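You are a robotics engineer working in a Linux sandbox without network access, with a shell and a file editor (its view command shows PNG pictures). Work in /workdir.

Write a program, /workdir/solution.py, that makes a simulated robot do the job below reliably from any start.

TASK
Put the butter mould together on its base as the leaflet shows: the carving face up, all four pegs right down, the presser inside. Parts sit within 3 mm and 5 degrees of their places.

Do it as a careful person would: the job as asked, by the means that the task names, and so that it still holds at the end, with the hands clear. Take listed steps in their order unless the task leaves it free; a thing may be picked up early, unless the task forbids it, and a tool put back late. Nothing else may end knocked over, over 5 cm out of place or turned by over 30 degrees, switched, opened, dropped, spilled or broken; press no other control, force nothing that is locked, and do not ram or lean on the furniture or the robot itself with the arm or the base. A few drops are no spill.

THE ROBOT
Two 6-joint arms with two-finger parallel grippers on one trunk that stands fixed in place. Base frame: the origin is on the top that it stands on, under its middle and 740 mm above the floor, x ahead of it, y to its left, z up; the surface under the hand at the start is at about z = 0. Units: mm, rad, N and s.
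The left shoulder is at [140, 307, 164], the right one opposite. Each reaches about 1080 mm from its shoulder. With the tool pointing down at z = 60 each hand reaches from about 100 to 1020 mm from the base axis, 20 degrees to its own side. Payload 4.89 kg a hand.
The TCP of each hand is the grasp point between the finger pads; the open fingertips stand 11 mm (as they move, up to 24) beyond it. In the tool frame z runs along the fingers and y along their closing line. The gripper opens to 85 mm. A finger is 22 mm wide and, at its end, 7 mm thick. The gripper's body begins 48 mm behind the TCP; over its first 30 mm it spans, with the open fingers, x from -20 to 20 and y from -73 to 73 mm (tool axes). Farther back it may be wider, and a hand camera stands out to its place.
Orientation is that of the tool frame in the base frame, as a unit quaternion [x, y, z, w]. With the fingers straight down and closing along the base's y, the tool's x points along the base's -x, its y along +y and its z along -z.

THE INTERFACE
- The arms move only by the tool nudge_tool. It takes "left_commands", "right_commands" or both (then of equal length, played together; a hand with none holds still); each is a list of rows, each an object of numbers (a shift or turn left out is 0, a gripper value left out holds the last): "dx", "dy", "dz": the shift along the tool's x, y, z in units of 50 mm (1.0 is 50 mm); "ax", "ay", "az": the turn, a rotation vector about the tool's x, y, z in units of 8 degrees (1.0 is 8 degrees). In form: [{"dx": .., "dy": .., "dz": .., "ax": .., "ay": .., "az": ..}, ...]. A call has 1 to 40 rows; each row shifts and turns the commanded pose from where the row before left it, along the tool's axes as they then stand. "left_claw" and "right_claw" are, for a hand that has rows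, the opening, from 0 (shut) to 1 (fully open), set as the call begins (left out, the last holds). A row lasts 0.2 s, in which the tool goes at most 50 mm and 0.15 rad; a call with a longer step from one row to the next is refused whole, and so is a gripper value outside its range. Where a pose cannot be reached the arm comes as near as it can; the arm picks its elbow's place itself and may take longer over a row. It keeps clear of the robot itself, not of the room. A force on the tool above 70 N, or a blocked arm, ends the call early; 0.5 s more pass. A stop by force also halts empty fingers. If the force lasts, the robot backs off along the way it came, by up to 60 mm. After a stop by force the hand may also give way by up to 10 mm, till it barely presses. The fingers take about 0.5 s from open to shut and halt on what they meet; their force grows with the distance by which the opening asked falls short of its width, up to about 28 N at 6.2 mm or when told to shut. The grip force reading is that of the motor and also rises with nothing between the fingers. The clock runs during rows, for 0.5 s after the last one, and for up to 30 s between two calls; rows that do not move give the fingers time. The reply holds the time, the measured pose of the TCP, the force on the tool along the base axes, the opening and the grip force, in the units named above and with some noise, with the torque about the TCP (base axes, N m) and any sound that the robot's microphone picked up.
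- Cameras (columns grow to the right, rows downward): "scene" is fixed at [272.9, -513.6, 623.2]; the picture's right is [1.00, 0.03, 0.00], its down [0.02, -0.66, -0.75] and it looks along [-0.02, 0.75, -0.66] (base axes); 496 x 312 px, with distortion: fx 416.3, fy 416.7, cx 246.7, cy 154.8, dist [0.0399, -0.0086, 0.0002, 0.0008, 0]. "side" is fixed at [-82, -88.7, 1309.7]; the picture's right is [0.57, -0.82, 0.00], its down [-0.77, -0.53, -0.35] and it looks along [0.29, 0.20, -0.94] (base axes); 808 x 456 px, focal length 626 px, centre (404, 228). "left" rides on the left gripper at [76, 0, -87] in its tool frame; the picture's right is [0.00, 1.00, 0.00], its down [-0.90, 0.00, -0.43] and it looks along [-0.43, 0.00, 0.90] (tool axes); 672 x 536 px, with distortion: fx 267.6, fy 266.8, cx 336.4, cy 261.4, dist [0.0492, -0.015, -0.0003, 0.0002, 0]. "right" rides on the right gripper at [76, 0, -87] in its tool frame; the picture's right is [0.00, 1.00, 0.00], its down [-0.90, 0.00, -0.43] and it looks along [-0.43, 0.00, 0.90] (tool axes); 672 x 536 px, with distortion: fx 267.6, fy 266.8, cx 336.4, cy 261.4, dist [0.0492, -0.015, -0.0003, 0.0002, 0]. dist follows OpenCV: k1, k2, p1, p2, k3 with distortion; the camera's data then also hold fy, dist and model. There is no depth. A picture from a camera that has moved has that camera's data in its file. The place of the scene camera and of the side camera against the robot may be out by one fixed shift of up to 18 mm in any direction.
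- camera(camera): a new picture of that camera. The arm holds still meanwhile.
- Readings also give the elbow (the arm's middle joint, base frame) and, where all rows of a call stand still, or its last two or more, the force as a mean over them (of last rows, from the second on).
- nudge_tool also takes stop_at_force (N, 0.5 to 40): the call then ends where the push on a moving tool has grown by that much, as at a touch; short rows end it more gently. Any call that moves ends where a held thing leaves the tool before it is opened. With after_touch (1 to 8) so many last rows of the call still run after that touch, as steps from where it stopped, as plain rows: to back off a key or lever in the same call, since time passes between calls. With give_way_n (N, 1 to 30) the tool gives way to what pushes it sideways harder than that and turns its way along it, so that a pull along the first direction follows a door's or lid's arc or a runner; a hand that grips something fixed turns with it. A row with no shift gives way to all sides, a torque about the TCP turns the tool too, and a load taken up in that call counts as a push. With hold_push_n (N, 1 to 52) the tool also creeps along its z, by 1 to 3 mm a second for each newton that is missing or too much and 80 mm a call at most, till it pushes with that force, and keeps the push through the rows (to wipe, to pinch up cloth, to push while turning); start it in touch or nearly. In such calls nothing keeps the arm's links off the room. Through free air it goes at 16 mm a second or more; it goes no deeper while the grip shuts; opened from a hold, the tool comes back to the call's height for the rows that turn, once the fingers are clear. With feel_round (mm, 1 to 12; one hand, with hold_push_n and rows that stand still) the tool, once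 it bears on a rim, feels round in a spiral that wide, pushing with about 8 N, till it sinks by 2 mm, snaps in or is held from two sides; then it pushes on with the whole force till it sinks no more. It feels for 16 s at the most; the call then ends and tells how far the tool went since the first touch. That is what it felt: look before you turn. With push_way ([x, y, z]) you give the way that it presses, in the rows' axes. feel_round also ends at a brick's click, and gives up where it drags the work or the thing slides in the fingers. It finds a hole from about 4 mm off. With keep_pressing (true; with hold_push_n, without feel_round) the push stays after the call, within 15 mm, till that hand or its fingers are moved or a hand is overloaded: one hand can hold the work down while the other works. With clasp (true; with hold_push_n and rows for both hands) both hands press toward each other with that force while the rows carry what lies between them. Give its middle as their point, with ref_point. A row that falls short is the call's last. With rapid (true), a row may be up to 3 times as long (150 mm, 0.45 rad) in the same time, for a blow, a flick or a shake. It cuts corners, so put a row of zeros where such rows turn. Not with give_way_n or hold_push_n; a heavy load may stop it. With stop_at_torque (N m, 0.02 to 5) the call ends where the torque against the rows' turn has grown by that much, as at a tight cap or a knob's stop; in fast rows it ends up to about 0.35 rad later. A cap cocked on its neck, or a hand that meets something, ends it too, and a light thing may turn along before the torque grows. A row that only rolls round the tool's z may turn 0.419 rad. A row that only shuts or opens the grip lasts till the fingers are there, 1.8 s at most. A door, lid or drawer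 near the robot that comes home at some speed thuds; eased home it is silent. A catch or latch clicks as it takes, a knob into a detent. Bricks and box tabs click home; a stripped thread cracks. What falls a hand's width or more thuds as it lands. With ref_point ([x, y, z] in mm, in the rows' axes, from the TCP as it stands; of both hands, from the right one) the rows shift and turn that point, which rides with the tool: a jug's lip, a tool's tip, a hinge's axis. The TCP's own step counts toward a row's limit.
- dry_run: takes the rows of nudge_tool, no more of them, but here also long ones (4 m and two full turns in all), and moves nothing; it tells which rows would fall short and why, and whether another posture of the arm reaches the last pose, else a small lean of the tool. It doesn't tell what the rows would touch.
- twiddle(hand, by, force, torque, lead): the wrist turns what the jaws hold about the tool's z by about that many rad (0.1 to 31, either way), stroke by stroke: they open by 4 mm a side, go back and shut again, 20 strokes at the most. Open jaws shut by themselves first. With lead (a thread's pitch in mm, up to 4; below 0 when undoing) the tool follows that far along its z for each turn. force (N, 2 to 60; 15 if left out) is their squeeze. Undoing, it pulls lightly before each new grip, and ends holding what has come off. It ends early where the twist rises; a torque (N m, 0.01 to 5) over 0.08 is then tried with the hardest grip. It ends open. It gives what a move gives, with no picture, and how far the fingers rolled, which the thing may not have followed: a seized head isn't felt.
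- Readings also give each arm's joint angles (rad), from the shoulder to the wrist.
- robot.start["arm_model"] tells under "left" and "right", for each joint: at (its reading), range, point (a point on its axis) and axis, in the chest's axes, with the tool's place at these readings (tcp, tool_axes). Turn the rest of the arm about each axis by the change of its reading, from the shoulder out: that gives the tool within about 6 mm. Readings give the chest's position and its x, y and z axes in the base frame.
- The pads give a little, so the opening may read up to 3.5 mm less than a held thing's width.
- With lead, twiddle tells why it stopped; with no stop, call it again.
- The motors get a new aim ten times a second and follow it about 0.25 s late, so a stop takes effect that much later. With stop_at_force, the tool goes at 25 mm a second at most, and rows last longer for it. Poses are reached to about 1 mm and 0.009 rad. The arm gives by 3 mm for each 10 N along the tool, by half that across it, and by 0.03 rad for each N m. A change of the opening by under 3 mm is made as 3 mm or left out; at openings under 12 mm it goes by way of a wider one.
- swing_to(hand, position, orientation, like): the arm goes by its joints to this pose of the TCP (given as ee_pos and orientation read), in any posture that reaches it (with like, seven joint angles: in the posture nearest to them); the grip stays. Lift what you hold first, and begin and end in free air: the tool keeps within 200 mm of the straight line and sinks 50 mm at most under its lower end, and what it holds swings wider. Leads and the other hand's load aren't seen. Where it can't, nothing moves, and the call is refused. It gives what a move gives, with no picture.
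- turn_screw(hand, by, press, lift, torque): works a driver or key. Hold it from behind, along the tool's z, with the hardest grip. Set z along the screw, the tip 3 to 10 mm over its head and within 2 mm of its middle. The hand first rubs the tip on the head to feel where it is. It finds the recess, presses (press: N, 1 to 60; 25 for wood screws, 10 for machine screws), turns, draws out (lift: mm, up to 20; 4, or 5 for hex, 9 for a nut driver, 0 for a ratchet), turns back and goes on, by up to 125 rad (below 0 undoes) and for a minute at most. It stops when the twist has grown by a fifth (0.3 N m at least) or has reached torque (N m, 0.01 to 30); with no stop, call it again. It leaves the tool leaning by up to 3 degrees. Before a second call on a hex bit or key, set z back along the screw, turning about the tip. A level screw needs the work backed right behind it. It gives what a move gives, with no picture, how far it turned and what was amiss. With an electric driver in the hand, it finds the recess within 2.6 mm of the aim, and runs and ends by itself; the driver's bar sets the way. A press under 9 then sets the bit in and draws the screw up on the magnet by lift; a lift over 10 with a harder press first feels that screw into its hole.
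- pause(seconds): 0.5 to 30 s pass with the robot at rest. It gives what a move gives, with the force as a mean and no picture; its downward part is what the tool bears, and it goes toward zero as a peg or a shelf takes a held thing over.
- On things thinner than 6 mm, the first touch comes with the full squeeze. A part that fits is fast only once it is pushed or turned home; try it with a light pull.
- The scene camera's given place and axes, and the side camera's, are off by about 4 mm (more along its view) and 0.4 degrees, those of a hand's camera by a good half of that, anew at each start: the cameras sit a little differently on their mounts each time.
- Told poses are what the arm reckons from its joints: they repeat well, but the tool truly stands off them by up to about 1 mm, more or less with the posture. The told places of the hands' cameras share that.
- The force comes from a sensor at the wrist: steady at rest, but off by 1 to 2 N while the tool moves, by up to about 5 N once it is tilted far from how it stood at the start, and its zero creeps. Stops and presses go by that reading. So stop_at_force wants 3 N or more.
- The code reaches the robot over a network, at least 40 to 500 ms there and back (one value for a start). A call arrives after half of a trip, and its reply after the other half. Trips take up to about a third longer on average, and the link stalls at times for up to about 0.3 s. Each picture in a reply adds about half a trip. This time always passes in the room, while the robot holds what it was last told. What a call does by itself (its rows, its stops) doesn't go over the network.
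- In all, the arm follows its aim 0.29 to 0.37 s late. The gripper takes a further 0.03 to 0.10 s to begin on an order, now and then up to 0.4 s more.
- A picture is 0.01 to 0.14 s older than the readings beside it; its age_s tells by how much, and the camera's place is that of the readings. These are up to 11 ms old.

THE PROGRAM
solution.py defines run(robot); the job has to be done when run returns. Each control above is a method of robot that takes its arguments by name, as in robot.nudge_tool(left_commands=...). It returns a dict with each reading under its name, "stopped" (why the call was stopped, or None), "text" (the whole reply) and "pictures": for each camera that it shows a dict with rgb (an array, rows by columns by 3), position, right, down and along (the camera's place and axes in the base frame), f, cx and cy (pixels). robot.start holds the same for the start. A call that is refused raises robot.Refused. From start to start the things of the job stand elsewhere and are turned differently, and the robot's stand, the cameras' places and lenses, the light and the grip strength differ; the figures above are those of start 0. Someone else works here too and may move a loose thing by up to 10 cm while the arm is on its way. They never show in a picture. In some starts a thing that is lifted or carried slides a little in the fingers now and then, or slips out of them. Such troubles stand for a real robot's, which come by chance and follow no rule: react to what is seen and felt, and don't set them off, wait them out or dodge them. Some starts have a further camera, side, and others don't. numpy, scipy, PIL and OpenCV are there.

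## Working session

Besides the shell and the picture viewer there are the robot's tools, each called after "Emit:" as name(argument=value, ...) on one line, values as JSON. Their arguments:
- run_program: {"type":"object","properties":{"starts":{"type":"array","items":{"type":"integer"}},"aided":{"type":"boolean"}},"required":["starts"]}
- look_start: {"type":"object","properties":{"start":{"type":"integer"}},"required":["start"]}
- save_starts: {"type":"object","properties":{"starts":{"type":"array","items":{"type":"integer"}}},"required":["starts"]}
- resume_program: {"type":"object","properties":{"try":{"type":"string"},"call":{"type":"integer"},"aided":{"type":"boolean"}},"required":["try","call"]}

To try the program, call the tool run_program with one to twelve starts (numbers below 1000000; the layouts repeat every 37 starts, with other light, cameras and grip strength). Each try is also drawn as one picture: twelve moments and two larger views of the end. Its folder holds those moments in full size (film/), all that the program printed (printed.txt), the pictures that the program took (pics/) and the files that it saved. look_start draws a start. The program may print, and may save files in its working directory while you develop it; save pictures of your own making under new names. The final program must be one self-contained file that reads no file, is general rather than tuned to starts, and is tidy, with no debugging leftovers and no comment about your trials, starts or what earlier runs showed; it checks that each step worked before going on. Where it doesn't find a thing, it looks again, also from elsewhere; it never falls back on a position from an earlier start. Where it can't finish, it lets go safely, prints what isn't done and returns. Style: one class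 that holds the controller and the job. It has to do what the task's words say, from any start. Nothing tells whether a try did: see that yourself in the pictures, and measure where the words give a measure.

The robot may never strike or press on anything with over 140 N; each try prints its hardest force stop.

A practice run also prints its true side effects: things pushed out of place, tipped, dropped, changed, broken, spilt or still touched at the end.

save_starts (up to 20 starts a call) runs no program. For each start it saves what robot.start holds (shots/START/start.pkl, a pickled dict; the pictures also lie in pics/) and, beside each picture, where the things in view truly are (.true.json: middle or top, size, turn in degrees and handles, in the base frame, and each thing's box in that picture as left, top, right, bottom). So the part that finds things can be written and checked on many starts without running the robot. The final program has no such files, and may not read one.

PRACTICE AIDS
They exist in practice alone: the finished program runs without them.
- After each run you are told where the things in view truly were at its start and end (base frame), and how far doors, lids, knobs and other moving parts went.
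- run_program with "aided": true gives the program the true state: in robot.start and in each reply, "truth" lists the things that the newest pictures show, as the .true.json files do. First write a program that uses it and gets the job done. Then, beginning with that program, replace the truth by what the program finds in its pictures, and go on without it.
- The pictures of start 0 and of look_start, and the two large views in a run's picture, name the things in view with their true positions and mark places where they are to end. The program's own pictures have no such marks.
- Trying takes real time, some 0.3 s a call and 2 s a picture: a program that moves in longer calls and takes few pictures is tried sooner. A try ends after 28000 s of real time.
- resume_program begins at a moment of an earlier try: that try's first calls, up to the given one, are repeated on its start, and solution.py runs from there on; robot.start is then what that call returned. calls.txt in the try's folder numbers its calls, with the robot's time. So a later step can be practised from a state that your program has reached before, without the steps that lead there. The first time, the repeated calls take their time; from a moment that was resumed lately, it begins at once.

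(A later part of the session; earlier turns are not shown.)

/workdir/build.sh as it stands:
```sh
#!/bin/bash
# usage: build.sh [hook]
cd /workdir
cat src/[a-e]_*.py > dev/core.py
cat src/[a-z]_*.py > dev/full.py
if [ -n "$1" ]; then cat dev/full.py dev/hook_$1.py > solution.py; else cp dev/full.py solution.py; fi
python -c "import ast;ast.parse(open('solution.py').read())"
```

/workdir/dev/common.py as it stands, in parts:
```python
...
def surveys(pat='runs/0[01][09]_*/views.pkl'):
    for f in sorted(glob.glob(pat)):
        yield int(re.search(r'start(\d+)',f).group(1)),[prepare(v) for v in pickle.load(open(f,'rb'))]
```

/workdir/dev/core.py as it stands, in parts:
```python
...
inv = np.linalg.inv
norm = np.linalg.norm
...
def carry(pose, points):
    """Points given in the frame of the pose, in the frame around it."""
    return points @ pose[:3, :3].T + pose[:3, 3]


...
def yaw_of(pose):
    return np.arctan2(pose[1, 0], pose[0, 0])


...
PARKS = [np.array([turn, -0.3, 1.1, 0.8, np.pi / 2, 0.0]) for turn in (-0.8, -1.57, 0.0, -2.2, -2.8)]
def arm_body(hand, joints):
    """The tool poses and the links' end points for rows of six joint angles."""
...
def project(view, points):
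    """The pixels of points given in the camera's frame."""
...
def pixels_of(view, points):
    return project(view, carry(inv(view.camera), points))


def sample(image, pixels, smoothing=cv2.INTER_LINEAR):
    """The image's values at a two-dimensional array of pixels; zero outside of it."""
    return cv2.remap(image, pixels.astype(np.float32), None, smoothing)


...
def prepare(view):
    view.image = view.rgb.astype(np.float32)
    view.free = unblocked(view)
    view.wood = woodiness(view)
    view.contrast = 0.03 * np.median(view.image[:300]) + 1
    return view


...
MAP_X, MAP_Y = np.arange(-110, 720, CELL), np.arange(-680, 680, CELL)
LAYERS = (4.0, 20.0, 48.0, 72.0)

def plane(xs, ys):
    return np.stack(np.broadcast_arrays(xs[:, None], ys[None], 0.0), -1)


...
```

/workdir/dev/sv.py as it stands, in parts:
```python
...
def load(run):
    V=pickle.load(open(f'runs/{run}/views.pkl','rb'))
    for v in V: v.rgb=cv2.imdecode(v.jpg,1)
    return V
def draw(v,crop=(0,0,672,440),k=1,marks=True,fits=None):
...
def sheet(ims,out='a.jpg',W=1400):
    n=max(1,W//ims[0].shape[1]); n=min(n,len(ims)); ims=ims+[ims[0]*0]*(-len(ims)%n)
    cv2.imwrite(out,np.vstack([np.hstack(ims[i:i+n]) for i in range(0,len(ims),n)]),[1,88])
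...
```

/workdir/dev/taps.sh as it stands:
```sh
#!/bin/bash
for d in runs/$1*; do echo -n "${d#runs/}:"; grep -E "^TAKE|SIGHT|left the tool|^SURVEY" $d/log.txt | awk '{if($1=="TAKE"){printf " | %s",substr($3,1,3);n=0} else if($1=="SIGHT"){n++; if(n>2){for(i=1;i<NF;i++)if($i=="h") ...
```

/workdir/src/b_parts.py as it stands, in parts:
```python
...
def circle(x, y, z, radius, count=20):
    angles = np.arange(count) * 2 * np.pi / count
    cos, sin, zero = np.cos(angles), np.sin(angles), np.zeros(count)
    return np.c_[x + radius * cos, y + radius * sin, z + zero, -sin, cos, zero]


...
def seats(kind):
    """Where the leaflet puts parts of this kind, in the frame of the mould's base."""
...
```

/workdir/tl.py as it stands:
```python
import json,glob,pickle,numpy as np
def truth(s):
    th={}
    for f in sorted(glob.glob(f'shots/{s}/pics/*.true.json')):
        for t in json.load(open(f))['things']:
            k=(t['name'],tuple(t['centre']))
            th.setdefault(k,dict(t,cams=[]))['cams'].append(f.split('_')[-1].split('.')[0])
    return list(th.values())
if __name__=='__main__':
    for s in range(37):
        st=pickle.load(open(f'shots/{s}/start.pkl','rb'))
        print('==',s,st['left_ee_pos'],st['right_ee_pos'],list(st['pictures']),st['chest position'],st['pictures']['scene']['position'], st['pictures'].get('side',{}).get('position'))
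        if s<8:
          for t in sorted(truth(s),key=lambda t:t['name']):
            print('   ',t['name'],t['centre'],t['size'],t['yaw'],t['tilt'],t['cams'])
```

View /workdir/a.jpg

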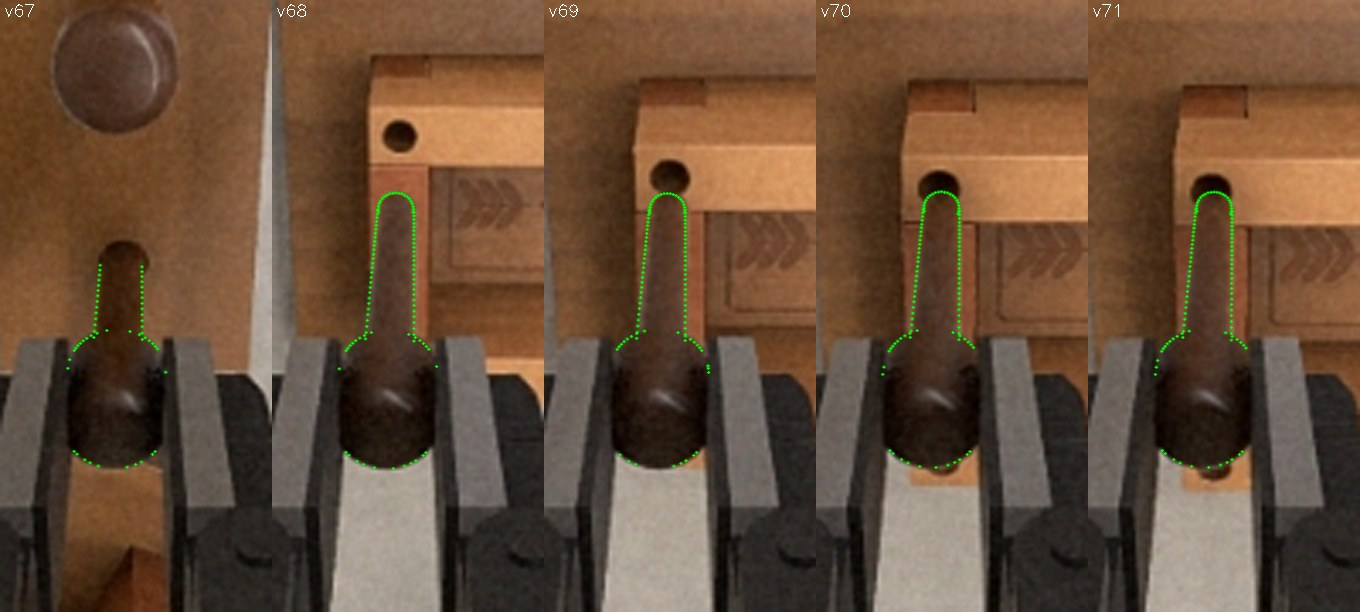

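Emit:
run_program(starts=[1,4,6,7,10,12,13,15], aided=true)

```text
start 1: the simulator could not run this start; take another

start 4: the program ran to its end; ended at 359 s after 178 calls; force stops 0; side effects: bm peg is still touched; picture: runs/016_start4/film.png
truly, at the start (base frame, mm): mould base middle [316.0, 160.0, 13.0], turned -168.0 degrees; carved plate middle [43.0, 245.0, 7.0], turned 63.0 degrees; end board middle [115.0, 101.0, 28.0], turned 35.0 degrees; side board middle [298.0, 333.0, 28.0], turned 118.0 degrees; end board middle [268.0, -26.0, 28.0], turned 73.0 degrees; side board middle [322.0, 465.0, 28.0], turned 176.0 degrees; corner peg middle [408.0, 10.0, 49.0], turned -97.0 degrees; corner peg middle [402.0, -40.0, 49.0], turned -97.0 degrees; corner peg middle [396.0, -90.0, 49.0], turned -97.0 degrees; corner peg middle [391.0, -139.0, 49.0], turned -97.0 degrees; butter presser middle [86.0, -115.0, 42.0], turned 4.0 degrees; buttermilk basin middle [600.0, -310.0, 43.0], turned -90.0 degrees; leaflet middle [581.0, 127.0, 133.0], turned -89.0 degrees; peg block middle [399.0, -65.0, 18.0], turned -97.0 degrees
truly, at the end (base frame, mm): mould base middle [316.0, 160.0, 13.0], turned -168.0 degrees; carved plate middle [316.0, 161.0, 25.0], turned 12.0 degrees; end board middle [254.0, 147.0, 50.0], turned 102.0 degrees; side board middle [309.0, 198.0, 50.0], turned -168.0 degrees; end board middle [378.0, 174.0, 50.0], turned 102.0 degrees; side board middle [323.0, 123.0, 50.0], turned 12.0 degrees; corner peg middle [262.0, 110.0, 53.0], turned -78.0 degrees; corner peg middle [402.0, -40.0, 49.0], turned -97.0 degrees; corner peg middle [396.0, -89.0, 49.0], turned -97.0 degrees; corner peg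 middle [391.0, -139.0, 49.0], turned -97.0 degrees; butter presser middle [86.0, -115.0, 42.0], turned 4.0 degrees; peg block middle [399.0, -65.0, 18.0], turned -97.0 degrees; leaflet middle [581.0, 127.0, 133.0], turned -89.0 degrees
the side board isn't seen where it was

start 6: the program ran to its end; ended at 540 s after 242 calls; force stops 0; side effects: bm peg is still touched; picture: runs/016_start6/film.png
truly, at the start (base frame, mm): mould base middle [203.0, 138.0, 13.0], turned -171.0 degrees; carved plate middle [221.0, 344.0, 7.0], turned 116.0 degrees; end board middle [387.0, 157.0, 28.0], turned 29.0 degrees; side board middle [486.0, 225.0, 28.0], turned 95.0 degrees; end board middle [497.0, -111.0, 28.0], turned 66.0 degrees; side board middle [412.0, 474.0, 28.0], turned 3.0 degrees; corner peg middle [410.0, 25.0, 49.0], turned -90.0 degrees; corner peg middle [410.0, -25.0, 49.0], turned -90.0 degrees; corner peg middle [410.0, -75.0, 49.0], turned -90.0 degrees; corner peg middle [410.0, -125.0, 49.0], turned -90.0 degrees; butter presser middle [252.0, -50.0, 42.0], turned 150.0 degrees; leaflet middle [656.0, 100.0, 133.0], turned -92.0 degrees; buttermilk basin middle [650.0, -310.0, 43.0], turned -90.0 degrees; peg block middle [410.0, -50.0, 18.0], turned -90.0 degrees
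truly, at the end (base frame, mm): mould base middle [203.0, 137.0, 13.0], turned -171.0 degrees; carved plate middle [203.0, 137.0, 25.0], turned -171.0 degrees; end board middle [266.0, 147.0, 50.0], turned 99.0 degrees; side board middle [198.0, 175.0, 50.0], turned -171.0 degrees; end board middle [141.0, 127.0, 50.0], turned 98.0 degrees; side board middle [208.0, 100.0, 50.0], turned 9.0 degrees; corner peg middle [136.0, 164.0, 53.0], turned -51.0 degrees; corner peg middle [260.0, 185.0, 53.0], turned -51.0 degrees; corner peg middle [146.0, 90.0, 53.0], turned -81.0 degrees; corner peg middle [410.0, -125.0, 49.0], turned -90.0 degrees; butter presser middle [252.0, -50.0, 42.0], turned 150.0 degrees; peg block middle [410.0, -50.0, 18.0], turned -90.0 degrees
the side board isn't seen where it was

start 7: the program ran to its end; ended at 372 s after 150 calls; force stops 0; side effects: none; picture: runs/016_start7/film.png
truly, at the start (base frame, mm): mould base middle [298.0, 0.0, 13.0], turned -91.0 degrees; carved plate middle [89.0, 217.0, 7.0], turned 111.0 degrees; end board middle [84.0, -125.0, 28.0], turned 2.0 degrees; side board middle [327.0, 225.0, 28.0], turned -94.0 degrees; end board middle [139.0, 28.0, 28.0], turned -107.0 degrees; side board middle [480.0, 148.0, 28.0], turned 104.0 degrees; corner peg middle [360.0, -167.0, 49.0], turned -78.0 degrees; corner peg middle [371.0, -216.0, 49.0], turned -78.0 degrees; corner peg middle [382.0, -265.0, 49.0], turned -78.0 degrees; corner peg middle [392.0, -314.0, 49.0], turned -78.0 degrees; butter presser middle [200.0, -404.0, 42.0], turned -106.0 degrees; leaflet middle [660.0, 89.0, 133.0], turned -89.0 degrees; peg block middle [376.0, -240.0, 18.0], turned -78.0 degrees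; buttermilk basin middle [650.0, -510.0, 43.0], turned -90.0 degrees; chicory canister middle [690.0, -830.0, 67.0], turned -82.0 degrees
truly, at the end (base frame, mm): mould base middle [298.0, 0.0, 13.0], turned -91.0 degrees; carved plate middle [298.0, 0.0, 25.0], turned 89.0 degrees; end board middle [298.0, -63.0, 50.0], turned -1.0 degrees; side board middle [327.0, 225.0, 28.0], turned -94.0 degrees; end board middle [136.0, 114.0, 8.0], turned -134.0 degrees; side board middle [480.0, 148.0, 28.0], turned 104.0 degrees; corner peg middle [360.0, -167.0, 49.0], turned -78.0 degrees; corner peg middle [371.0, -216.0, 49.0], turned -78.0 degrees; corner peg middle [382.0, -265.0, 49.0], turned -78.0 degrees; corner peg middle [392.0, -314.0, 49.0], turned -78.0 degrees; butter presser middle [200.0, -404.0, 42.0], turned -106.0 degrees; peg block middle [376.0, -240.0, 18.0], turned -78.0 degrees
the right arm was stopped on its way
the right arm was stopped on its way

start 10: the program ran to its end; ended at 745 s after 302 calls; force stops 0; side effects: none; picture: runs/016_start10/film.png
truly, at the start (base frame, mm): mould base middle [273.0, 165.0, 13.0], turned 13.0 degrees; carved plate middle [348.0, 398.0, 7.0], turned -64.0 degrees; end board middle [170.0, -109.0, 28.0], turned -142.0 degrees; side board middle [399.0, 295.0, 28.0], turned -174.0 degrees; end board middle [459.0, 111.0, 28.0], turned -41.0 degrees; side board middle [478.0, 480.0, 28.0], turned 123.0 degrees; corner peg middle [421.0, -3.0, 49.0], turned -85.0 degrees; corner peg middle [425.0, -52.0, 49.0], turned -85.0 degrees; corner peg middle [429.0, -102.0, 49.0], turned -85.0 degrees; corner peg middle [433.0, -152.0, 49.0], turned -85.0 degrees; butter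 presser middle [299.0, -194.0, 42.0], turned -6.0 degrees; leaflet middle [654.0, 177.0, 133.0], turned -89.0 degrees; buttermilk basin middle [650.0, -310.0, 43.0], turned -90.0 degrees; peg block middle [427.0, -77.0, 18.0], turned -85.0 degrees
truly, at the end (base frame, mm): mould base middle [273.0, 165.0, 13.0], turned 13.0 degrees; carved plate middle [273.0, 165.0, 25.0], turned -167.0 degrees; end board middle [212.0, 151.0, 50.0], turned -77.0 degrees; side board middle [283.0, 128.0, 50.0], turned -167.0 degrees; end board middle [335.0, 179.0, 50.0], turned -77.0 degrees; side board middle [266.0, 202.0, 50.0], turned 13.0 degrees; corner peg middle [221.0, 113.0, 53.0], turned -74.0 degrees; corner peg middle [204.0, 188.0, 53.0], turned -78.0 degrees; corner peg middle [344.0, 142.0, 53.0], turned -46.0 degrees; corner peg middle [327.0, 216.0, 53.0], turned -47.0 degrees; butter presser middle [273.0, 164.0, 74.0], turned 13.0 degrees; peg block middle [427.0, -77.0, 18.0], turned -85.0 degrees; leaflet middle [654.0, 177.0, 133.0], turned -89.0 degrees

start 12: the simulator could not run this start; take another

start 13: the program ran to its end; ended at 735 s after 318 calls; force stops 0; side effects: bm peg is still touched; picture: runs/016_start13/film.png
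truly, at the start (base frame, mm): mould base middle [232.0, 106.0, 13.0], turned 178.0 degrees; carved plate middle [174.0, 260.0, 7.0], turned -141.0 degrees; end board middle [479.0, -82.0, 28.0], turned 94.0 degrees; side board middle [317.0, 304.0, 28.0], turned -92.0 degrees; end board middle [342.0, -228.0, 28.0], turned 96.0 degrees; side board middle [450.0, 144.0, 28.0], turned 27.0 degrees; corner peg middle [400.0, -40.0, 49.0], turned -91.0 degrees; corner peg middle [399.0, -90.0, 49.0], turned -91.0 degrees; corner peg middle [398.0, -140.0, 49.0], turned -91.0 degrees; corner peg middle [397.0, -190.0, 49.0], turned -91.0 degrees; butter presser middle [236.0, -198.0, 42.0], turned 70.0 degrees; leaflet middle [659.0, 98.0, 133.0], turned -90.0 degrees; buttermilk basin middle [650.0, -410.0, 43.0], turned -90.0 degrees; peg block middle [398.0, -115.0, 18.0], turned -91.0 degrees; chicory canister middle [690.0, -730.0, 67.0], turned -82.0 degrees
truly, at the end (base frame, mm): mould base middle [232.0, 107.0, 13.0], turned 178.0 degrees; carved plate middle [232.0, 107.0, 25.0], turned 178.0 degrees; end board middle [296.0, 105.0, 50.0], turned 88.0 degrees; side board middle [232.0, 69.0, 50.0], turned 178.0 degrees; end board middle [169.0, 108.0, 50.0], turned 89.0 degrees; side board middle [233.0, 145.0, 50.0], turned -1.0 degrees; corner peg middle [169.0, 71.0, 53.0], turned -92.0 degrees; corner peg middle [295.0, 67.0, 53.0], turned -94.0 degrees; corner peg middle [170.0, 147.0, 53.0], turned -92.0 degrees; corner peg middle [296.0, 144.0, 53.0], turned -62.0 degrees; butter presser middle [236.0, -198.0, 42.0], turned 70.0 degrees; peg block middle [398.0, -115.0, 18.0], turned -91.0 degrees; leaflet middle [659.0, 98.0, 133.0], turned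 -90.0 degrees
the peg isn't seen where it was
the side board isn't seen where it was

start 15: the program ran to its end; ended at 552 s after 181 calls; force stops 3, the hardest at 73 N; side effects: none; picture: runs/016_start15/film.png
truly, at the start (base frame, mm): mould base middle [188.0, -32.0, 13.0], turned -176.0 degrees; carved plate middle [169.0, 254.0, 7.0], turned 117.0 degrees; end board middle [405.0, -381.0, 28.0], turned -26.0 degrees; side board middle [293.0, 94.0, 28.0], turned -20.0 degrees; end board middle [445.0, -87.0, 28.0], turned 134.0 degrees; side board middle [336.0, 188.0, 28.0], turned -170.0 degrees; corner peg middle [282.0, -182.0, 49.0], turned -79.0 degrees; corner peg middle [291.0, -231.0, 49.0], turned -79.0 degrees; corner peg middle [300.0, -281.0, 49.0], turned -79.0 degrees; corner peg middle [310.0, -330.0, 49.0], turned -79.0 degrees; butter presser middle [230.0, -436.0, 42.0], turned 136.0 degrees; leaflet middle [612.0, -89.0, 133.0], turned -86.0 degrees; buttermilk basin middle [650.0, -510.0, 43.0], turned -90.0 degrees; peg block middle [296.0, -256.0, 18.0], turned -79.0 degrees
truly, at the end (base frame, mm): mould base middle [188.0, -32.0, 13.0], turned -176.0 degrees; carved plate middle [169.0, 254.0, 7.0], turned 117.0 degrees; end board middle [251.0, -28.0, 50.0], turned 94.0 degrees; side board middle [293.0, 94.0, 28.0], turned -20.0 degrees; end board middle [480.0, -116.0, 8.0], turned 105.0 degrees; side board middle [336.0, 188.0, 28.0], turned -170.0 degrees; corner peg middle [282.0, -182.0, 49.0], turned -79.0 degrees; corner peg middle [291.0, -231.0, 49.0], turned -79.0 degrees; corner peg middle [300.0, -281.0, 49.0], turned -79.0 degrees; corner peg middle [310.0, -330.0, 49.0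], turned -79.0 degrees; butter presser middle [230.0, -436.0, 42.0], turned 136.0 degrees; peg block middle [296.0, -256.0, 18.0], turned -79.0 degrees; leaflet middle [612.0, -89.0, 133.0], turned -86.0 degrees
no way to the plate
no way to the plate
no way to the plate
no way to the mould
: plan[0].cost)
                 ~~~^^^^^^^^^^^^^^^^^^^^^^^^^^^^^^^^^^^^^^
ValueError: min() iterable argument is empty
```

```bash
cd /workdir; dev/taps.sh 016; grep -h -B3 "left the tool" runs/016*/log.txt | grep -E "fit|left the" | cut -c1-110
```

```text
016_start1: SV | pla 0.2 | end 4.3 4.3 0.3 | end 0.4 | sid 0.4 | sid 1.4 | peg
016_start10: SV | pla 2.5 2.5 3.1 -0.1 | end 3.7 3.6 3.9 3.7 3.5 -0.1 | end 4.7 4.3 0.6 | sid 0.4 | sid 0.1 | peg 1.3 | peg 0.4 | peg 7.2 7.8 7.1 7.2 -0.1 | peg -0.1 | pre -0.9
016_start12: SV | pla 0.3 | end 3.7 3.5 3.3 4.2 3.4 4.1 3.2 0.2 | end 4.4 0.9 | sid 24.9 24.8 24.6
016_start13: SV | pla 0.1 | end 3.5 0.9 | end 4.2 4.2 4.1 0.8 | sid 24.5 0.2 | sid 25.2 24.0 26.3 0.7 | peg 1.0 | peg 8.2 1.5 | peg 1.4 | peg SV | peg 2.4 2.5 2.6 2.6 2.7 3.0 3.1 3.7 3.9
016_start15: SV | pla SV | pla SV | pla SV | end SLIP SV | end 3.7 1.0
016_start4: SV | pla 0.4 | end 3.7 3.8 0.5 | end 0.6 | sid 0.7 | sid 1.7 | peg 2.8 2.6
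016_start6: SV | pla 2.6 2.4 1.6 | end 3.8 4.8 3.6 0.6 | end 0.9 | sid 0.9 | sid 2.3 -0.4 | peg -0.4 | peg 1.3 | peg 2.3 2.2 2.1 2.3
016_start7: SV | pla 0.6 | end SLIP SV | end 0.3 | end SLIP SV
  #126 t390.2 r rows12  pos [360.9 -48.2 177.7] F [0.6 0.1 0.2] w 0.0 g 17 in row 4 (right hand): the held thi
    fit v21 end board a0.84 n100 at [  84.8  -125.82   -0.22] step [ 0.35 -0.1  -0.61  0.03 -0.33 -0.05]
  #60 t137.7 r rows11  pos [  84.  -125.9  109.8] F [ 0.  -0.6 -0.5] w 0.0 g 35 in row 5 (right hand): the hel
    fit v43 end board a0.65 n101 at [137.17  27.34  -1.  ] step [-0.24  0.15 -0.47 -0.05  0.81 -0.07]
  #122 t283.4 r rows11  pos [141.8  40.7 145.9] F [-0.1 -0.2 -1. ] w 0.0 g 35 in row 7 (right hand): the held 
```

```bash
cd /workdir; grep -n -B6 -A3 -E "force on the tool (was|rose|exc|above)|blocked|70 N" runs/016_start15/log.txt | head -30 | cut -c1-230; sed -n '/^FIT_PART/,$p' runs/016_start15/log.txt | head -8 | cut -c1-330;  grep -E "^  #" runs/016_start15/log.txt | grep -v look | head -18 | cut -c1-100
```

```text
41-TRAVEL right
42-  #27 t73.8 r rows26  pos [199.2 -60.3 379.9] F [0.3 0.5 0.5] w 85.1 g 0 
43-  #28 look v11
44-FIT_PART plate
45-TAKE right plate
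46-TRAVEL right
47:  #29 t87.8 l rows16  pos [150.6 684.5 604.1] F [ 0.1 -0.1  0.2] w 85.1 g 0 in row 11 (left hand): the force on the tool passed its limit at 70 N (the reading
48:      TEXT stops so far: 1, the hardest at 70 N
49-SURVEY
50-  #30 t89.2 l rows3  pos [150.9 683.  608. ] F [ 0.4 -5.5 -3.1] w 85.1 g 0 
51:      TEXT stops so far: 1, the hardest at 70 N
52-  #31 t90.6 r rows3  pos [199.1 -60.3 385.1] F [ 0.1  0.5 -0.5] w 85.1 g 0 
53:      TEXT stops so far: 1, the hardest at 70 N
54-PARK right
55-  #32 t98.5 r rows35  pos [ 334.5 -510.1  601.4] F [-0.4  0.  -0.1] w 85.1 g 0 
56:      TEXT stops so far: 1, the hardest at 70 N
57-TRAVEL left
58-  #33 t106.1 l rows34  pos [344.3 376.1 356.6] F [ 0.3 -0.1  0.5] w 85.1 g 0 
59:      TEXT stops so far: 1, the hardest at 70 N
60-  #34 look v12
61-TRAVEL left
62-  #35 t109.6 l rows12  pos [329.6 100.2 349.9] F [0.3 0.8 0.8] w 85.1 g 0 
63:      TEXT stops so far: 1, the hardest at 70 N
64-  #36 look v13
65-TRAVEL left
66-  #37 t114.3 l rows18  pos [479.6 150.  349.3] F [-0.2 -0.7  0.8] w 85.1 g 0 
67:      TEXT stops so far: 1, the hardest at 70 N
68-  #38 look v14
69-TRAVEL left
70-  #39 t120.9 l rows28  pos [230.  121.2 350. ] F [ 0.4 -0.3  0.7] w 85.1 g 0 
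FIT_PART plate
TAKE right plate
TRAVEL right
  #29 t87.8 l rows16  pos [150.6 684.5 604.1] F [ 0.1 -0.1  0.2] w 85.1 g 0 in row 11 (left hand): the force on the tool passed its limit at 70 N (the reading
      TEXT stops so far: 1, the hardest at 70 N
SURVEY
  #30 t89.2 l rows3  pos [150.9 683.  608. ] F [ 0.4 -5.5 -3.1] w 85.1 g 0 
      TEXT stops so far: 1, the hardest at 70 N
  #1 t1.6 l rows4  pos [560.  -30.9 349.6] F [ 0.2  0.2 -0.2] w 85.1 g 0 
  #2 t3.2 r rows4  pos [ 401.4 -488.   350. ] F [ 0.4 -0.1  0. ] w 85.1 g 0 
  #3 t6.3 r rows11  pos [ 333.9 -509.1  601.1] F [0.1 0.3 0.1] w 85.1 g 0 
  #4 t11.7 l rows23  pos [340.  380.4 350. ] F [0.6 0.4 0.5] w 85.1 g 0 
  #6 t15.2 l rows12  pos [330.1 100.  350.4] F [0.  1.1 0. ] w 85.1 g 0 
  #8 t19.8 l rows18  pos [480.3 150.1 349.8] F [-0.2 -0.8  0.6] w 85.1 g 0 
  #10 t26.5 l rows28  pos [230.1 120.7 350.6] F [0.2 0.  0.2] w 85.1 g 0 
  #12 t29.5 l rows10  pos [330.5 330.7 349.4] F [ 0.1 -0.4  0.4] w 85.1 g 0 
  #14 t35.8 l rows26  pos [200.1  61.  380.2] F [-0.2  0.5  0.3] w 85.1 g 0 
  #16 t43.9 l rows35  pos [335.  511.  600.4] F [ 0.2 -0.2  0.5] w 85.1 g 0 
  #17 t49.7 r rows25  pos [ 339.8 -379.5  350.8] F [ 0.4 -0.6 -0.4] w 85.1 g 0 
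  #19 t53.2 r rows12  pos [329.8 -99.9 350.2] F [-0.3  0.3  0.8] w 85.1 g 0 
  #21 t57.8 r rows18  pos [ 480.5 -149.9  350.4] F [-0.5  0.9 -0.2] w 85.1 g 0 
  #23 t64.5 r rows28  pos [ 229.2 -120.   350.2] F [ 0.2  0.8 -0.2] w 85.1 g 0 
  #25 t67.6 r rows10  pos [ 330.  -329.8  350.2] F [0.9 0.4 0.1] w 85.1 g 0 
  #27 t73.8 r rows26  pos [199.2 -60.3 379.9] F [0.3 0.5 0.5] w 85.1 g 0 
  #29 t87.8 l rows16  pos [150.6 684.5 604.1] F [ 0.1 -0.1  0.2] w 85.1 g 0 in row 11 (left hand): t
  #30 t89.2 l rows3  pos [150.9 683.  608. ] F [ 0.4 -5.5 -3.1] w 85.1 g 0 
```

View /workdir/runs/016_start15/film.png

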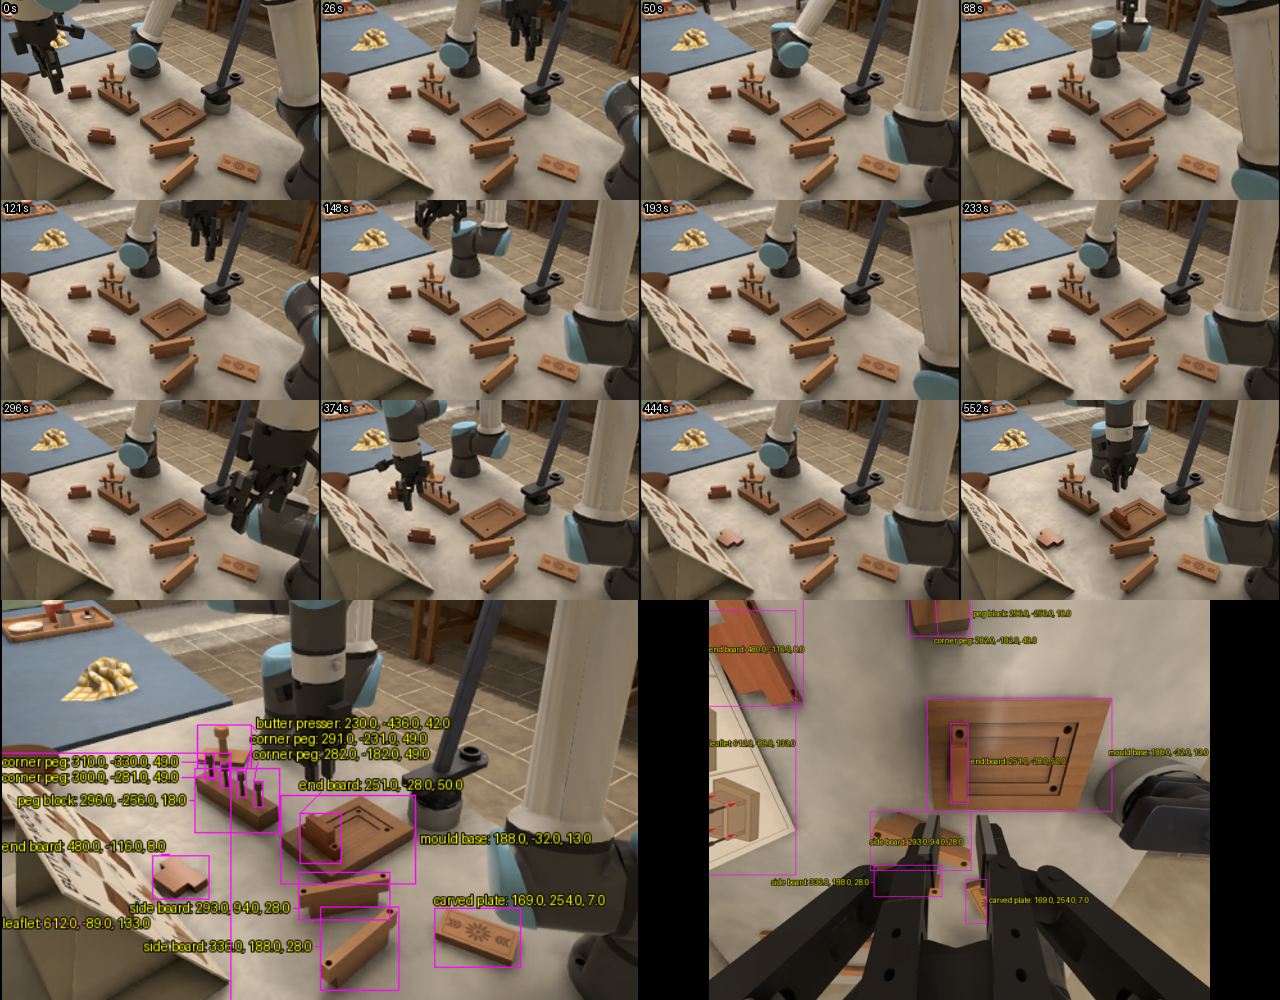

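```bash
cd /workdir; ls shots/15/pics; python - <<'E'
import sys; sys.path[:0]=['.','dev']
from common import *
from sv import *
V=load('016_start15')
ims=[]
for i in (0,4,6,1):
    v=V[i]; im=draw(v,(0,0,672,536),1,False)
    for y,c in((700,(0,0,255)),(750,(0,255,255)),(800,(0,255,0)),(850,(255,0,0))):
        P=carry(inv(v.camera),np.c_[np.linspace(-100,700,60),np.full(60,y),np.zeros(60)]); P=P[(P[:,2]>50)&(np.abs(P[:,0])<1.4*P[:,2])&(np.abs(P[:,1])<1.1*P[:,2])]
        for p in project(v,P): cv2.circle(im,tuple(p.astype(int)),1,c,-1)
    ims.append(im)
sheet(ims)
print(arm_body('left',PARKS[1])[1][0].round())
E
```

```text
000_left.json
000_left.png
000_left.true.json
000_right.json
000_right.png
000_right.true.json
000_scene.json
000_scene.png
000_scene.true.json
000_side.json
000_side.png
000_side.true.json
[[[ 60. 420.   4.]
  [ 60. 420. 184.]]

 [[ 98. 420. 164.]
  [218. 420. 164.]]

 [[198. 420. 164.]
  [198. 302. 546.]]

 [[ 87. 294. 570.]
  [207. 294. 570.]]

 [[ 67. 302. 577.]
  [ 67. 576. 843.]]

 [[ 47. 576. 843.]
  [187. 576. 843.]]

 [[194. 566. 843.]
  [194. 686. 843.]]

 [[194. 676. 863.]
  [194. 676. 743.]]

 [[194. 676. 741.]
  [194. 676. 686.]]

 [[199. 595. 699.]
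  [189. 596. 699.]]

 [[249. 675. 661.]
  [139. 676. 661.]]

 [[252. 675. 626.]
  [136. 676. 626.]]

 [[239. 675. 596.]
  [149. 676. 596.]]]
```

View /workdir/a.jpg

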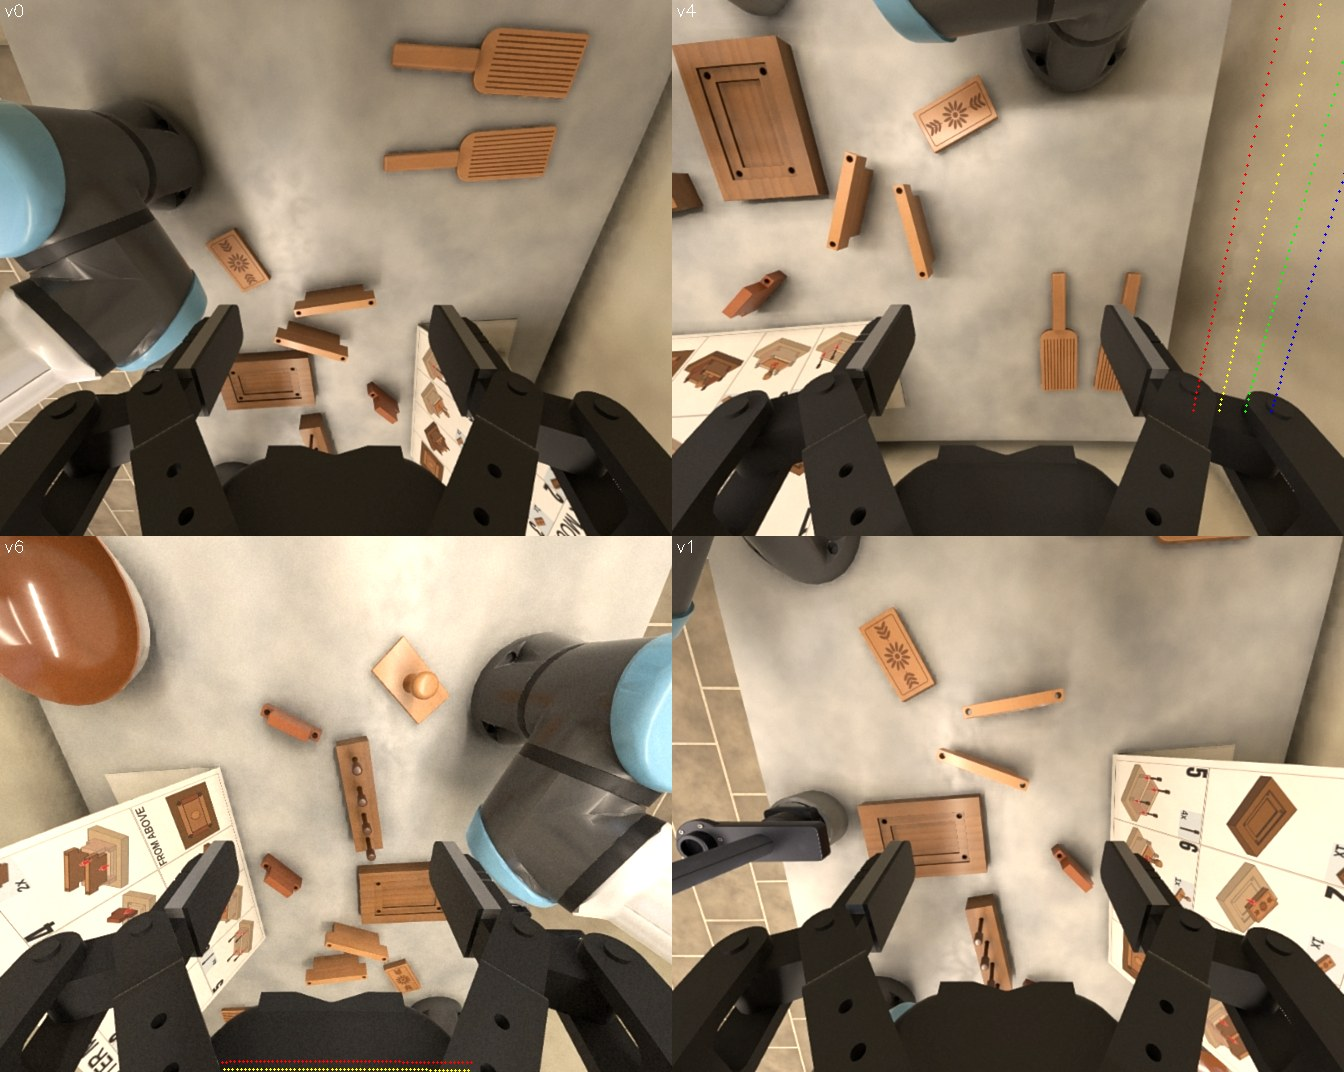

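```bash
cd /workdir; python - <<'E'
from tl import truth
import pickle, collections
d=collections.defaultdict(list)
for s in range(37):
    T=truth(s); b=[t for t in T if 'basin' in t['name']]
    ys=[t['centre'][1] for t in T if t['name'] in('side board','end board','carved plate','mould base','butter presser','peg block')]
    d[tuple(b[0]['centre'][:2]) if b else None].append((s,int(min(ys)),int(max(ys))))
for k in sorted(d,key=str): print(k,d[k])
import cv2,numpy as np,glob
ims=[cv2.resize(cv2.imread(f'shots/{s}/pics/000_side.png'),(680,384)) for s in (15,7,1,0) if glob.glob(f'shots/{s}/pics/000_side.png')]
ims+=[ims[0]*0]*(4-len(ims))
cv2.imwrite('a.jpg',np.vstack([np.hstack(ims[:2]),np.hstack(ims[2:])]))
E
```

```text
(550.0, -310.0) [(0, -69, 447), (14, -245, 517)]
(600.0, -310.0) [(4, -115, 465), (17, -165, 364)]
(600.0, -360.0) [(30, -272, 356)]
(600.0, -410.0) [(1, -356, 386)]
(600.0, -460.0) [(2, -247, 287)]
(650.0, -310.0) [(3, -165, 429), (5, -101, 437), (6, -111, 474), (9, -204, 382), (10, -194, 480), (16, -180, 489), (20, -205, 471), (25, -196, 510), (26, -212, 466), (27, -197, 518), (29, -225, 470), (33, -105, 443), (34, -283, 524), (36, -218, 482)]
(650.0, -360.0) [(8, -251, 435), (12, -348, 428), (24, -192, 437), (28, -328, 277)]
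(650.0, -410.0) [(13, -228, 304), (18, -342, 350), (22, -365, 251), (23, -332, 435), (32, -362, 282), (35, -345, 318)]
(650.0, -510.0) [(7, -404, 225), (15, -436, 254), (19, -455, 277), (21, -437, 270)]
(650.0, -610.0) [(11, -441, 106), (31, -480, 142)]
```

View /workdir/a.jpg

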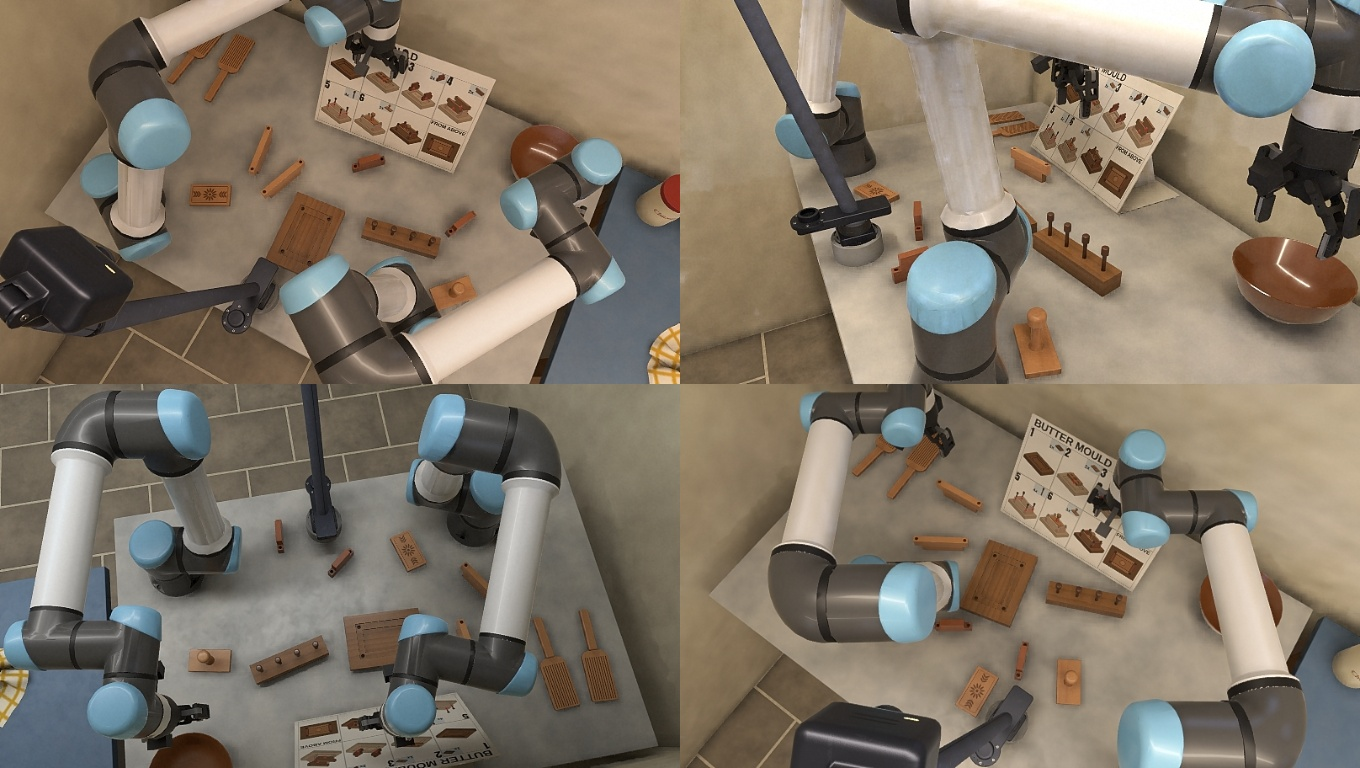

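```bash
cd /workdir; cat >> src/e_search.py <<'E'


def find_wall(views):
    """The wall that stands just behind the table's left edge, a long straight step in colour."""
    ys = np.arange(NEAREST_WALL - 100, 950, 2.0)
    steps, sight = 0, 0
    for view in views:
        pixels = pixels_of(view, plane(np.arange(50, 500, 15.0), ys))
        colour, free = np.log(sample(view.image, pixels) + 6), sample(view.free, pixels) > 0.99
        free = free[:, 8:] & free[:, :-8]
        steps, sight = steps + (colour[:, 8:] - colour[:, :-8]) * free[..., None], sight + free
    scores = np.percentile(norm(steps, axis=2) / np.maximum(sight, 1), 35, axis=0)
    edge = ys[4:][np.argmax(scores > max(0.08, 0.6 * scores.max()))]
    return max(NEAREST_WALL, edge + 65)
E
python - <<'E'
p='/workdir/src/e_search.py'; s=open(p).read()
s=s.replace("LAYERS = (4.0","NEAREST_WALL = 610.0\nLAYERS = (4.0"); open(p,'w').write(s)
E
./build.sh log; cat > dev/t13.py <<'E'
from common import *
from sv import load
import core,inspect
src=inspect.getsource(find_wall).replace("return max(NEAREST_WALL, edge + 65)","return edge,scores.max(),np.sort(scores[np.abs(ys[4:-4]-edge)>25])[-1]"); exec(src)
def show(s,V):
    b=[t for t in truth(s) if 'basin' in t['name']][0]; e=find_wall(V); print(s,'%d/%d %.2f %.2f'%(b['centre'][1]+1160,*e),end=' | ')
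for s,V in surveys(): show(s,V)
for r in ('016_start15','016_start7','016_start13','016_start4','016_start6','016_start10','013_start5'): show(int(r[9:]),[prepare(v) for v in load(r)[:12]])
E
python dev/t13.py; echo; for s in 10 12; do sed -n '/^TAKE.*end/,/^TAKE.*side/p' runs/016_start$s/log.txt | grep -E "SIGHT|TAKE|stop_at" | cut -c1-95 | sed 's/{.stop_at_force.: 3.5}//; s/ rows[0-9]*//; s/ t[0-9.]* / /' | head -18; done
```

```text
0 850/816 0.35 0.05 | 11 550/522 0.65 0.15 | 2 700/678 0.57 0.11 | 1 750/724 0.55 0.12 | 14 850/816 0.41 0.07 | 17 850/816 0.57 0.04 | 21 650/624 0.57 0.13 | 25 850/820 0.54 0.08 | 26 850/828 0.11 0.04 | 30 800/772 0.56 0.12 | 31 550/522 0.74 0.13 | 33 850/818 0.58 0.04 | 36 850/822 0.42 0.05 | 8 800/774 0.59 0.09 | 9 850/518 0.07 0.07 | 15 650/624 0.63 0.13 | 7 650/618 0.63 0.13 | 13 750/722 0.61 0.12 | 4 850/824 0.33 0.10 | 6 850/822 0.53 0.05 | 10 850/822 0.57 0.04 | 5 850/822 0.55 0.06 | 
TAKE left end board
  #66 l {'stop_at_force': 5} pos [457.5 111.5  55.9] F [-0.2  0.   0.5] w 26.0 g 
    SIGHT end board h 98.4 [ 1.55 -0.94 98.02  0.13 -0.49  0.11]
    SIGHT end board h 24.4 [ 0.33 -1.9  24.27  0.32  0.11  0.1 ]
  #75 l  pos [335.4 180.9  85. ] F [-0.3 -0.3  0.1] w 16.1 g
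  #77 l  pos [333.8 180.7  81.8] F [ 0.8 -0.4  1.4] w 16.1 
    SIGHT end board h 3.7 [ 0.46 -0.82  3.62 -0.29 -0.04  0.1 ]
  #80 l  pos [333.6 179.4  81.6] F [-0.3  0.   0.3] w 16.1 
    SIGHT end board h 3.6 [-0.47 -0.15  3.54 -0.21  0.09  0.05]
  #83 l  pos [333.  180.7  82. ] F [0.  0.  0.3] w 16.1 g 2
    SIGHT end board h 3.9 [ 1.35  0.39  3.62  0.27 -0.29  0.11]
  #86 l  pos [333.9 179.3  82. ] F [0.5 0.1 0.7] w 16.1 g 2
    SIGHT end board h 3.7 [-0.33 -0.13  3.55  0.24 -0.19  0.14]
  #89 l  pos [333.6 179.4  81.6] F [0.1 0.1 1.2] w 16.1 g 2
    SIGHT end board h 3.5 [-0.57 -0.31  3.36 -0.11  0.17  0.05]
  #92 l  pos [333.4 180.9  78.1] F [ 0.5 -0.1  1. ] w 16.1 
    SIGHT end board h -0.1 [ 0.92 -0.43 -0.14 -0.05  0.04  0.05]
TAKE left end board
TAKE left end board
  #56 l {'stop_at_force': 5} pos [478.8 167.5  57.1] F [-0.2  0.2 -0.4] w 26.1 g 
    SIGHT end board h 98.5 [ 0.68  0.17 98.33 -0.22 -0.24 -0.29]
    SIGHT end board h 25.8 [ 0.09 -2.26 25.74 -0.23 -0.08 -0.34]
  #67 l  pos [285.8  87.6  87.3] F [ 0.5  0.6 -1.1] w 15.9 g
  #69 l  pos [284.   88.1  83. ] F [0.4 0.6 0.5] w 15.9 g 3
    SIGHT end board h 3.7 [ 0.17 -0.12  3.47 -0.12 -0.27  0.15]
  #72 l  pos [284.1  88.   82.7] F [ 0.2  0.6 -0.4] w 15.9 
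    SIGHT end board h 3.5 [ 0.29 -0.43  3.33 -0.03 -0.25  0.08]
  #75 l  pos [284.   88.1  82.8] F [0.2 0.1 0.1] w 15.9 g 3
    SIGHT end board h 3.3 [ 0.1  -0.14  3.24 -0.02 -0.1   0.01]
  #78 l  pos [284.7  87.   83.3] F [0.2 0.3 0.6] w 15.9 g 3
    SIGHT end board h 4.2 [-0.75 -1.31  3.95 -0.07 -0.31 -0.04]
  #81 l  pos [283.8  88.3  82.7] F [ 0.3  0.3 -0.2] w 15.9 
    SIGHT end board h 3.4 [ 0.12 -0.06  3.24 -0.04 -0.14 -0.01]
  #84 l  pos [284.8  87.8  83.2] F [ 0.3  0.3 -0.1] w 15.9 
    SIGHT end board h 4.1 [ 0.3  -1.08  3.85 -0.08 -0.29  0.  ]
  #87 l  pos [283.8  88.1  82.4] F [0.3 0.2 0. ] w 15.9 g 3
```

```bash
cd /workdir; sed -i 's/NEAREST_WALL = 610.0/NEAREST_WALL = 595.0/; s/max(0.08, 0.6 \* scores.max())/max(0.05, 0.7 * scores.max())/; s/edge + 65/edge + 75/; s/NEAREST_WALL - 100/NEAREST_WALL - 95/' src/e_search.py; cat > dev/t14.py <<'E'
from common import *
import sys
pat=sys.argv[1]
rows={}
for f in sorted(glob.glob(f'runs/{pat}/views.pkl')):
    for v in pickle.load(open(f,'rb')):
        F=[x[1] for x in v.fits]
        if len(F)>=2 and F[1].kind=='base' and F[0].kind!='peg':
            p,b=F[0],F[1]; T=inv(b.pose)@p.pose
            S=min(seats(p.kind),key=lambda s:norm((s-T)[:3,3])); d=T[:3,3]-S[:3,3]
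            if d[2]>5: continue
            R=inv(b.pose)@v.tool; x=R[:3,0]; out=S[:3,3]*[1,1,0]; out=out/norm(out) if norm(out) else R[:3,1]
            rows.setdefault(p.kind,[]).append((f[5:-10],d@x,d@out,d[2],np.degrees(yaw_of(T)-yaw_of(S)+np.pi/2)%180-90))
for k,r in rows.items():
    print(k); last=None
    for n,x,y,z,a in r:
        if n!=last: print('\n  ',n[4:],end=' ') ; last=n
        print(('ok' if z<1.5 else '')+'(%.1f %.1f)'%(x,y),end=' ')
    print()
E
python dev/t14.py '01[56]*'
```

```text
plate

   start3 ok(-0.6 -0.2) 
   start10 (0.2 0.0) (0.0 0.1) (0.3 -0.7) ok(0.1 0.4) 
   start13 ok(-0.7 0.0) 
   start4 ok(-0.2 0.4) 
   start6 (-0.2 0.2) (-0.3 0.4) (-0.6 0.4) 
   start7 ok(-0.1 -0.2) 
end board

   start3 (-0.8 0.6) (-1.1 0.1) ok(-1.3 -0.1) (-1.4 -0.2) ok(-0.8 -0.2) 
   start10 (-0.4 0.8) (0.5 0.1) (-1.4 -0.4) (0.3 0.1) (0.6 0.3) ok(-0.9 0.4) (0.4 0.3) (0.7 0.1) ok(-0.9 0.2) 
   start13 (-0.9 0.1) ok(0.0 -0.3) (-0.2 0.3) (-0.3 0.2) (-0.3 0.2) ok(0.5 -0.5) 
   start15 (0.5 0.5) ok(0.0 -0.1) 
   start4 (-1.1 -0.5) (-1.0 -0.3) ok(-0.3 -0.3) ok(-1.1 -0.7) 
   start6 (0.2 0.2) (0.3 0.7) (-1.5 -0.3) ok(0.2 0.0) ok(0.0 -0.3) 
   start7 ok(-1.2 0.3) 
side board

   start3 ok(-0.2 -0.1) ok(-0.7 -0.4) 
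   start10 ok(-0.9 0.3) ok(-0.3 0.1) 
   start13 ok(-1.0 0.2) ok(-1.2 0.4) 
   start4 ok(-0.3 0.1) ok(0.3 -0.5) 
   start6 ok(-1.3 0.3) (-0.5 0.2) ok(-0.8 0.3) 
presser

   start10 ok(-1.7 1.4) 
```

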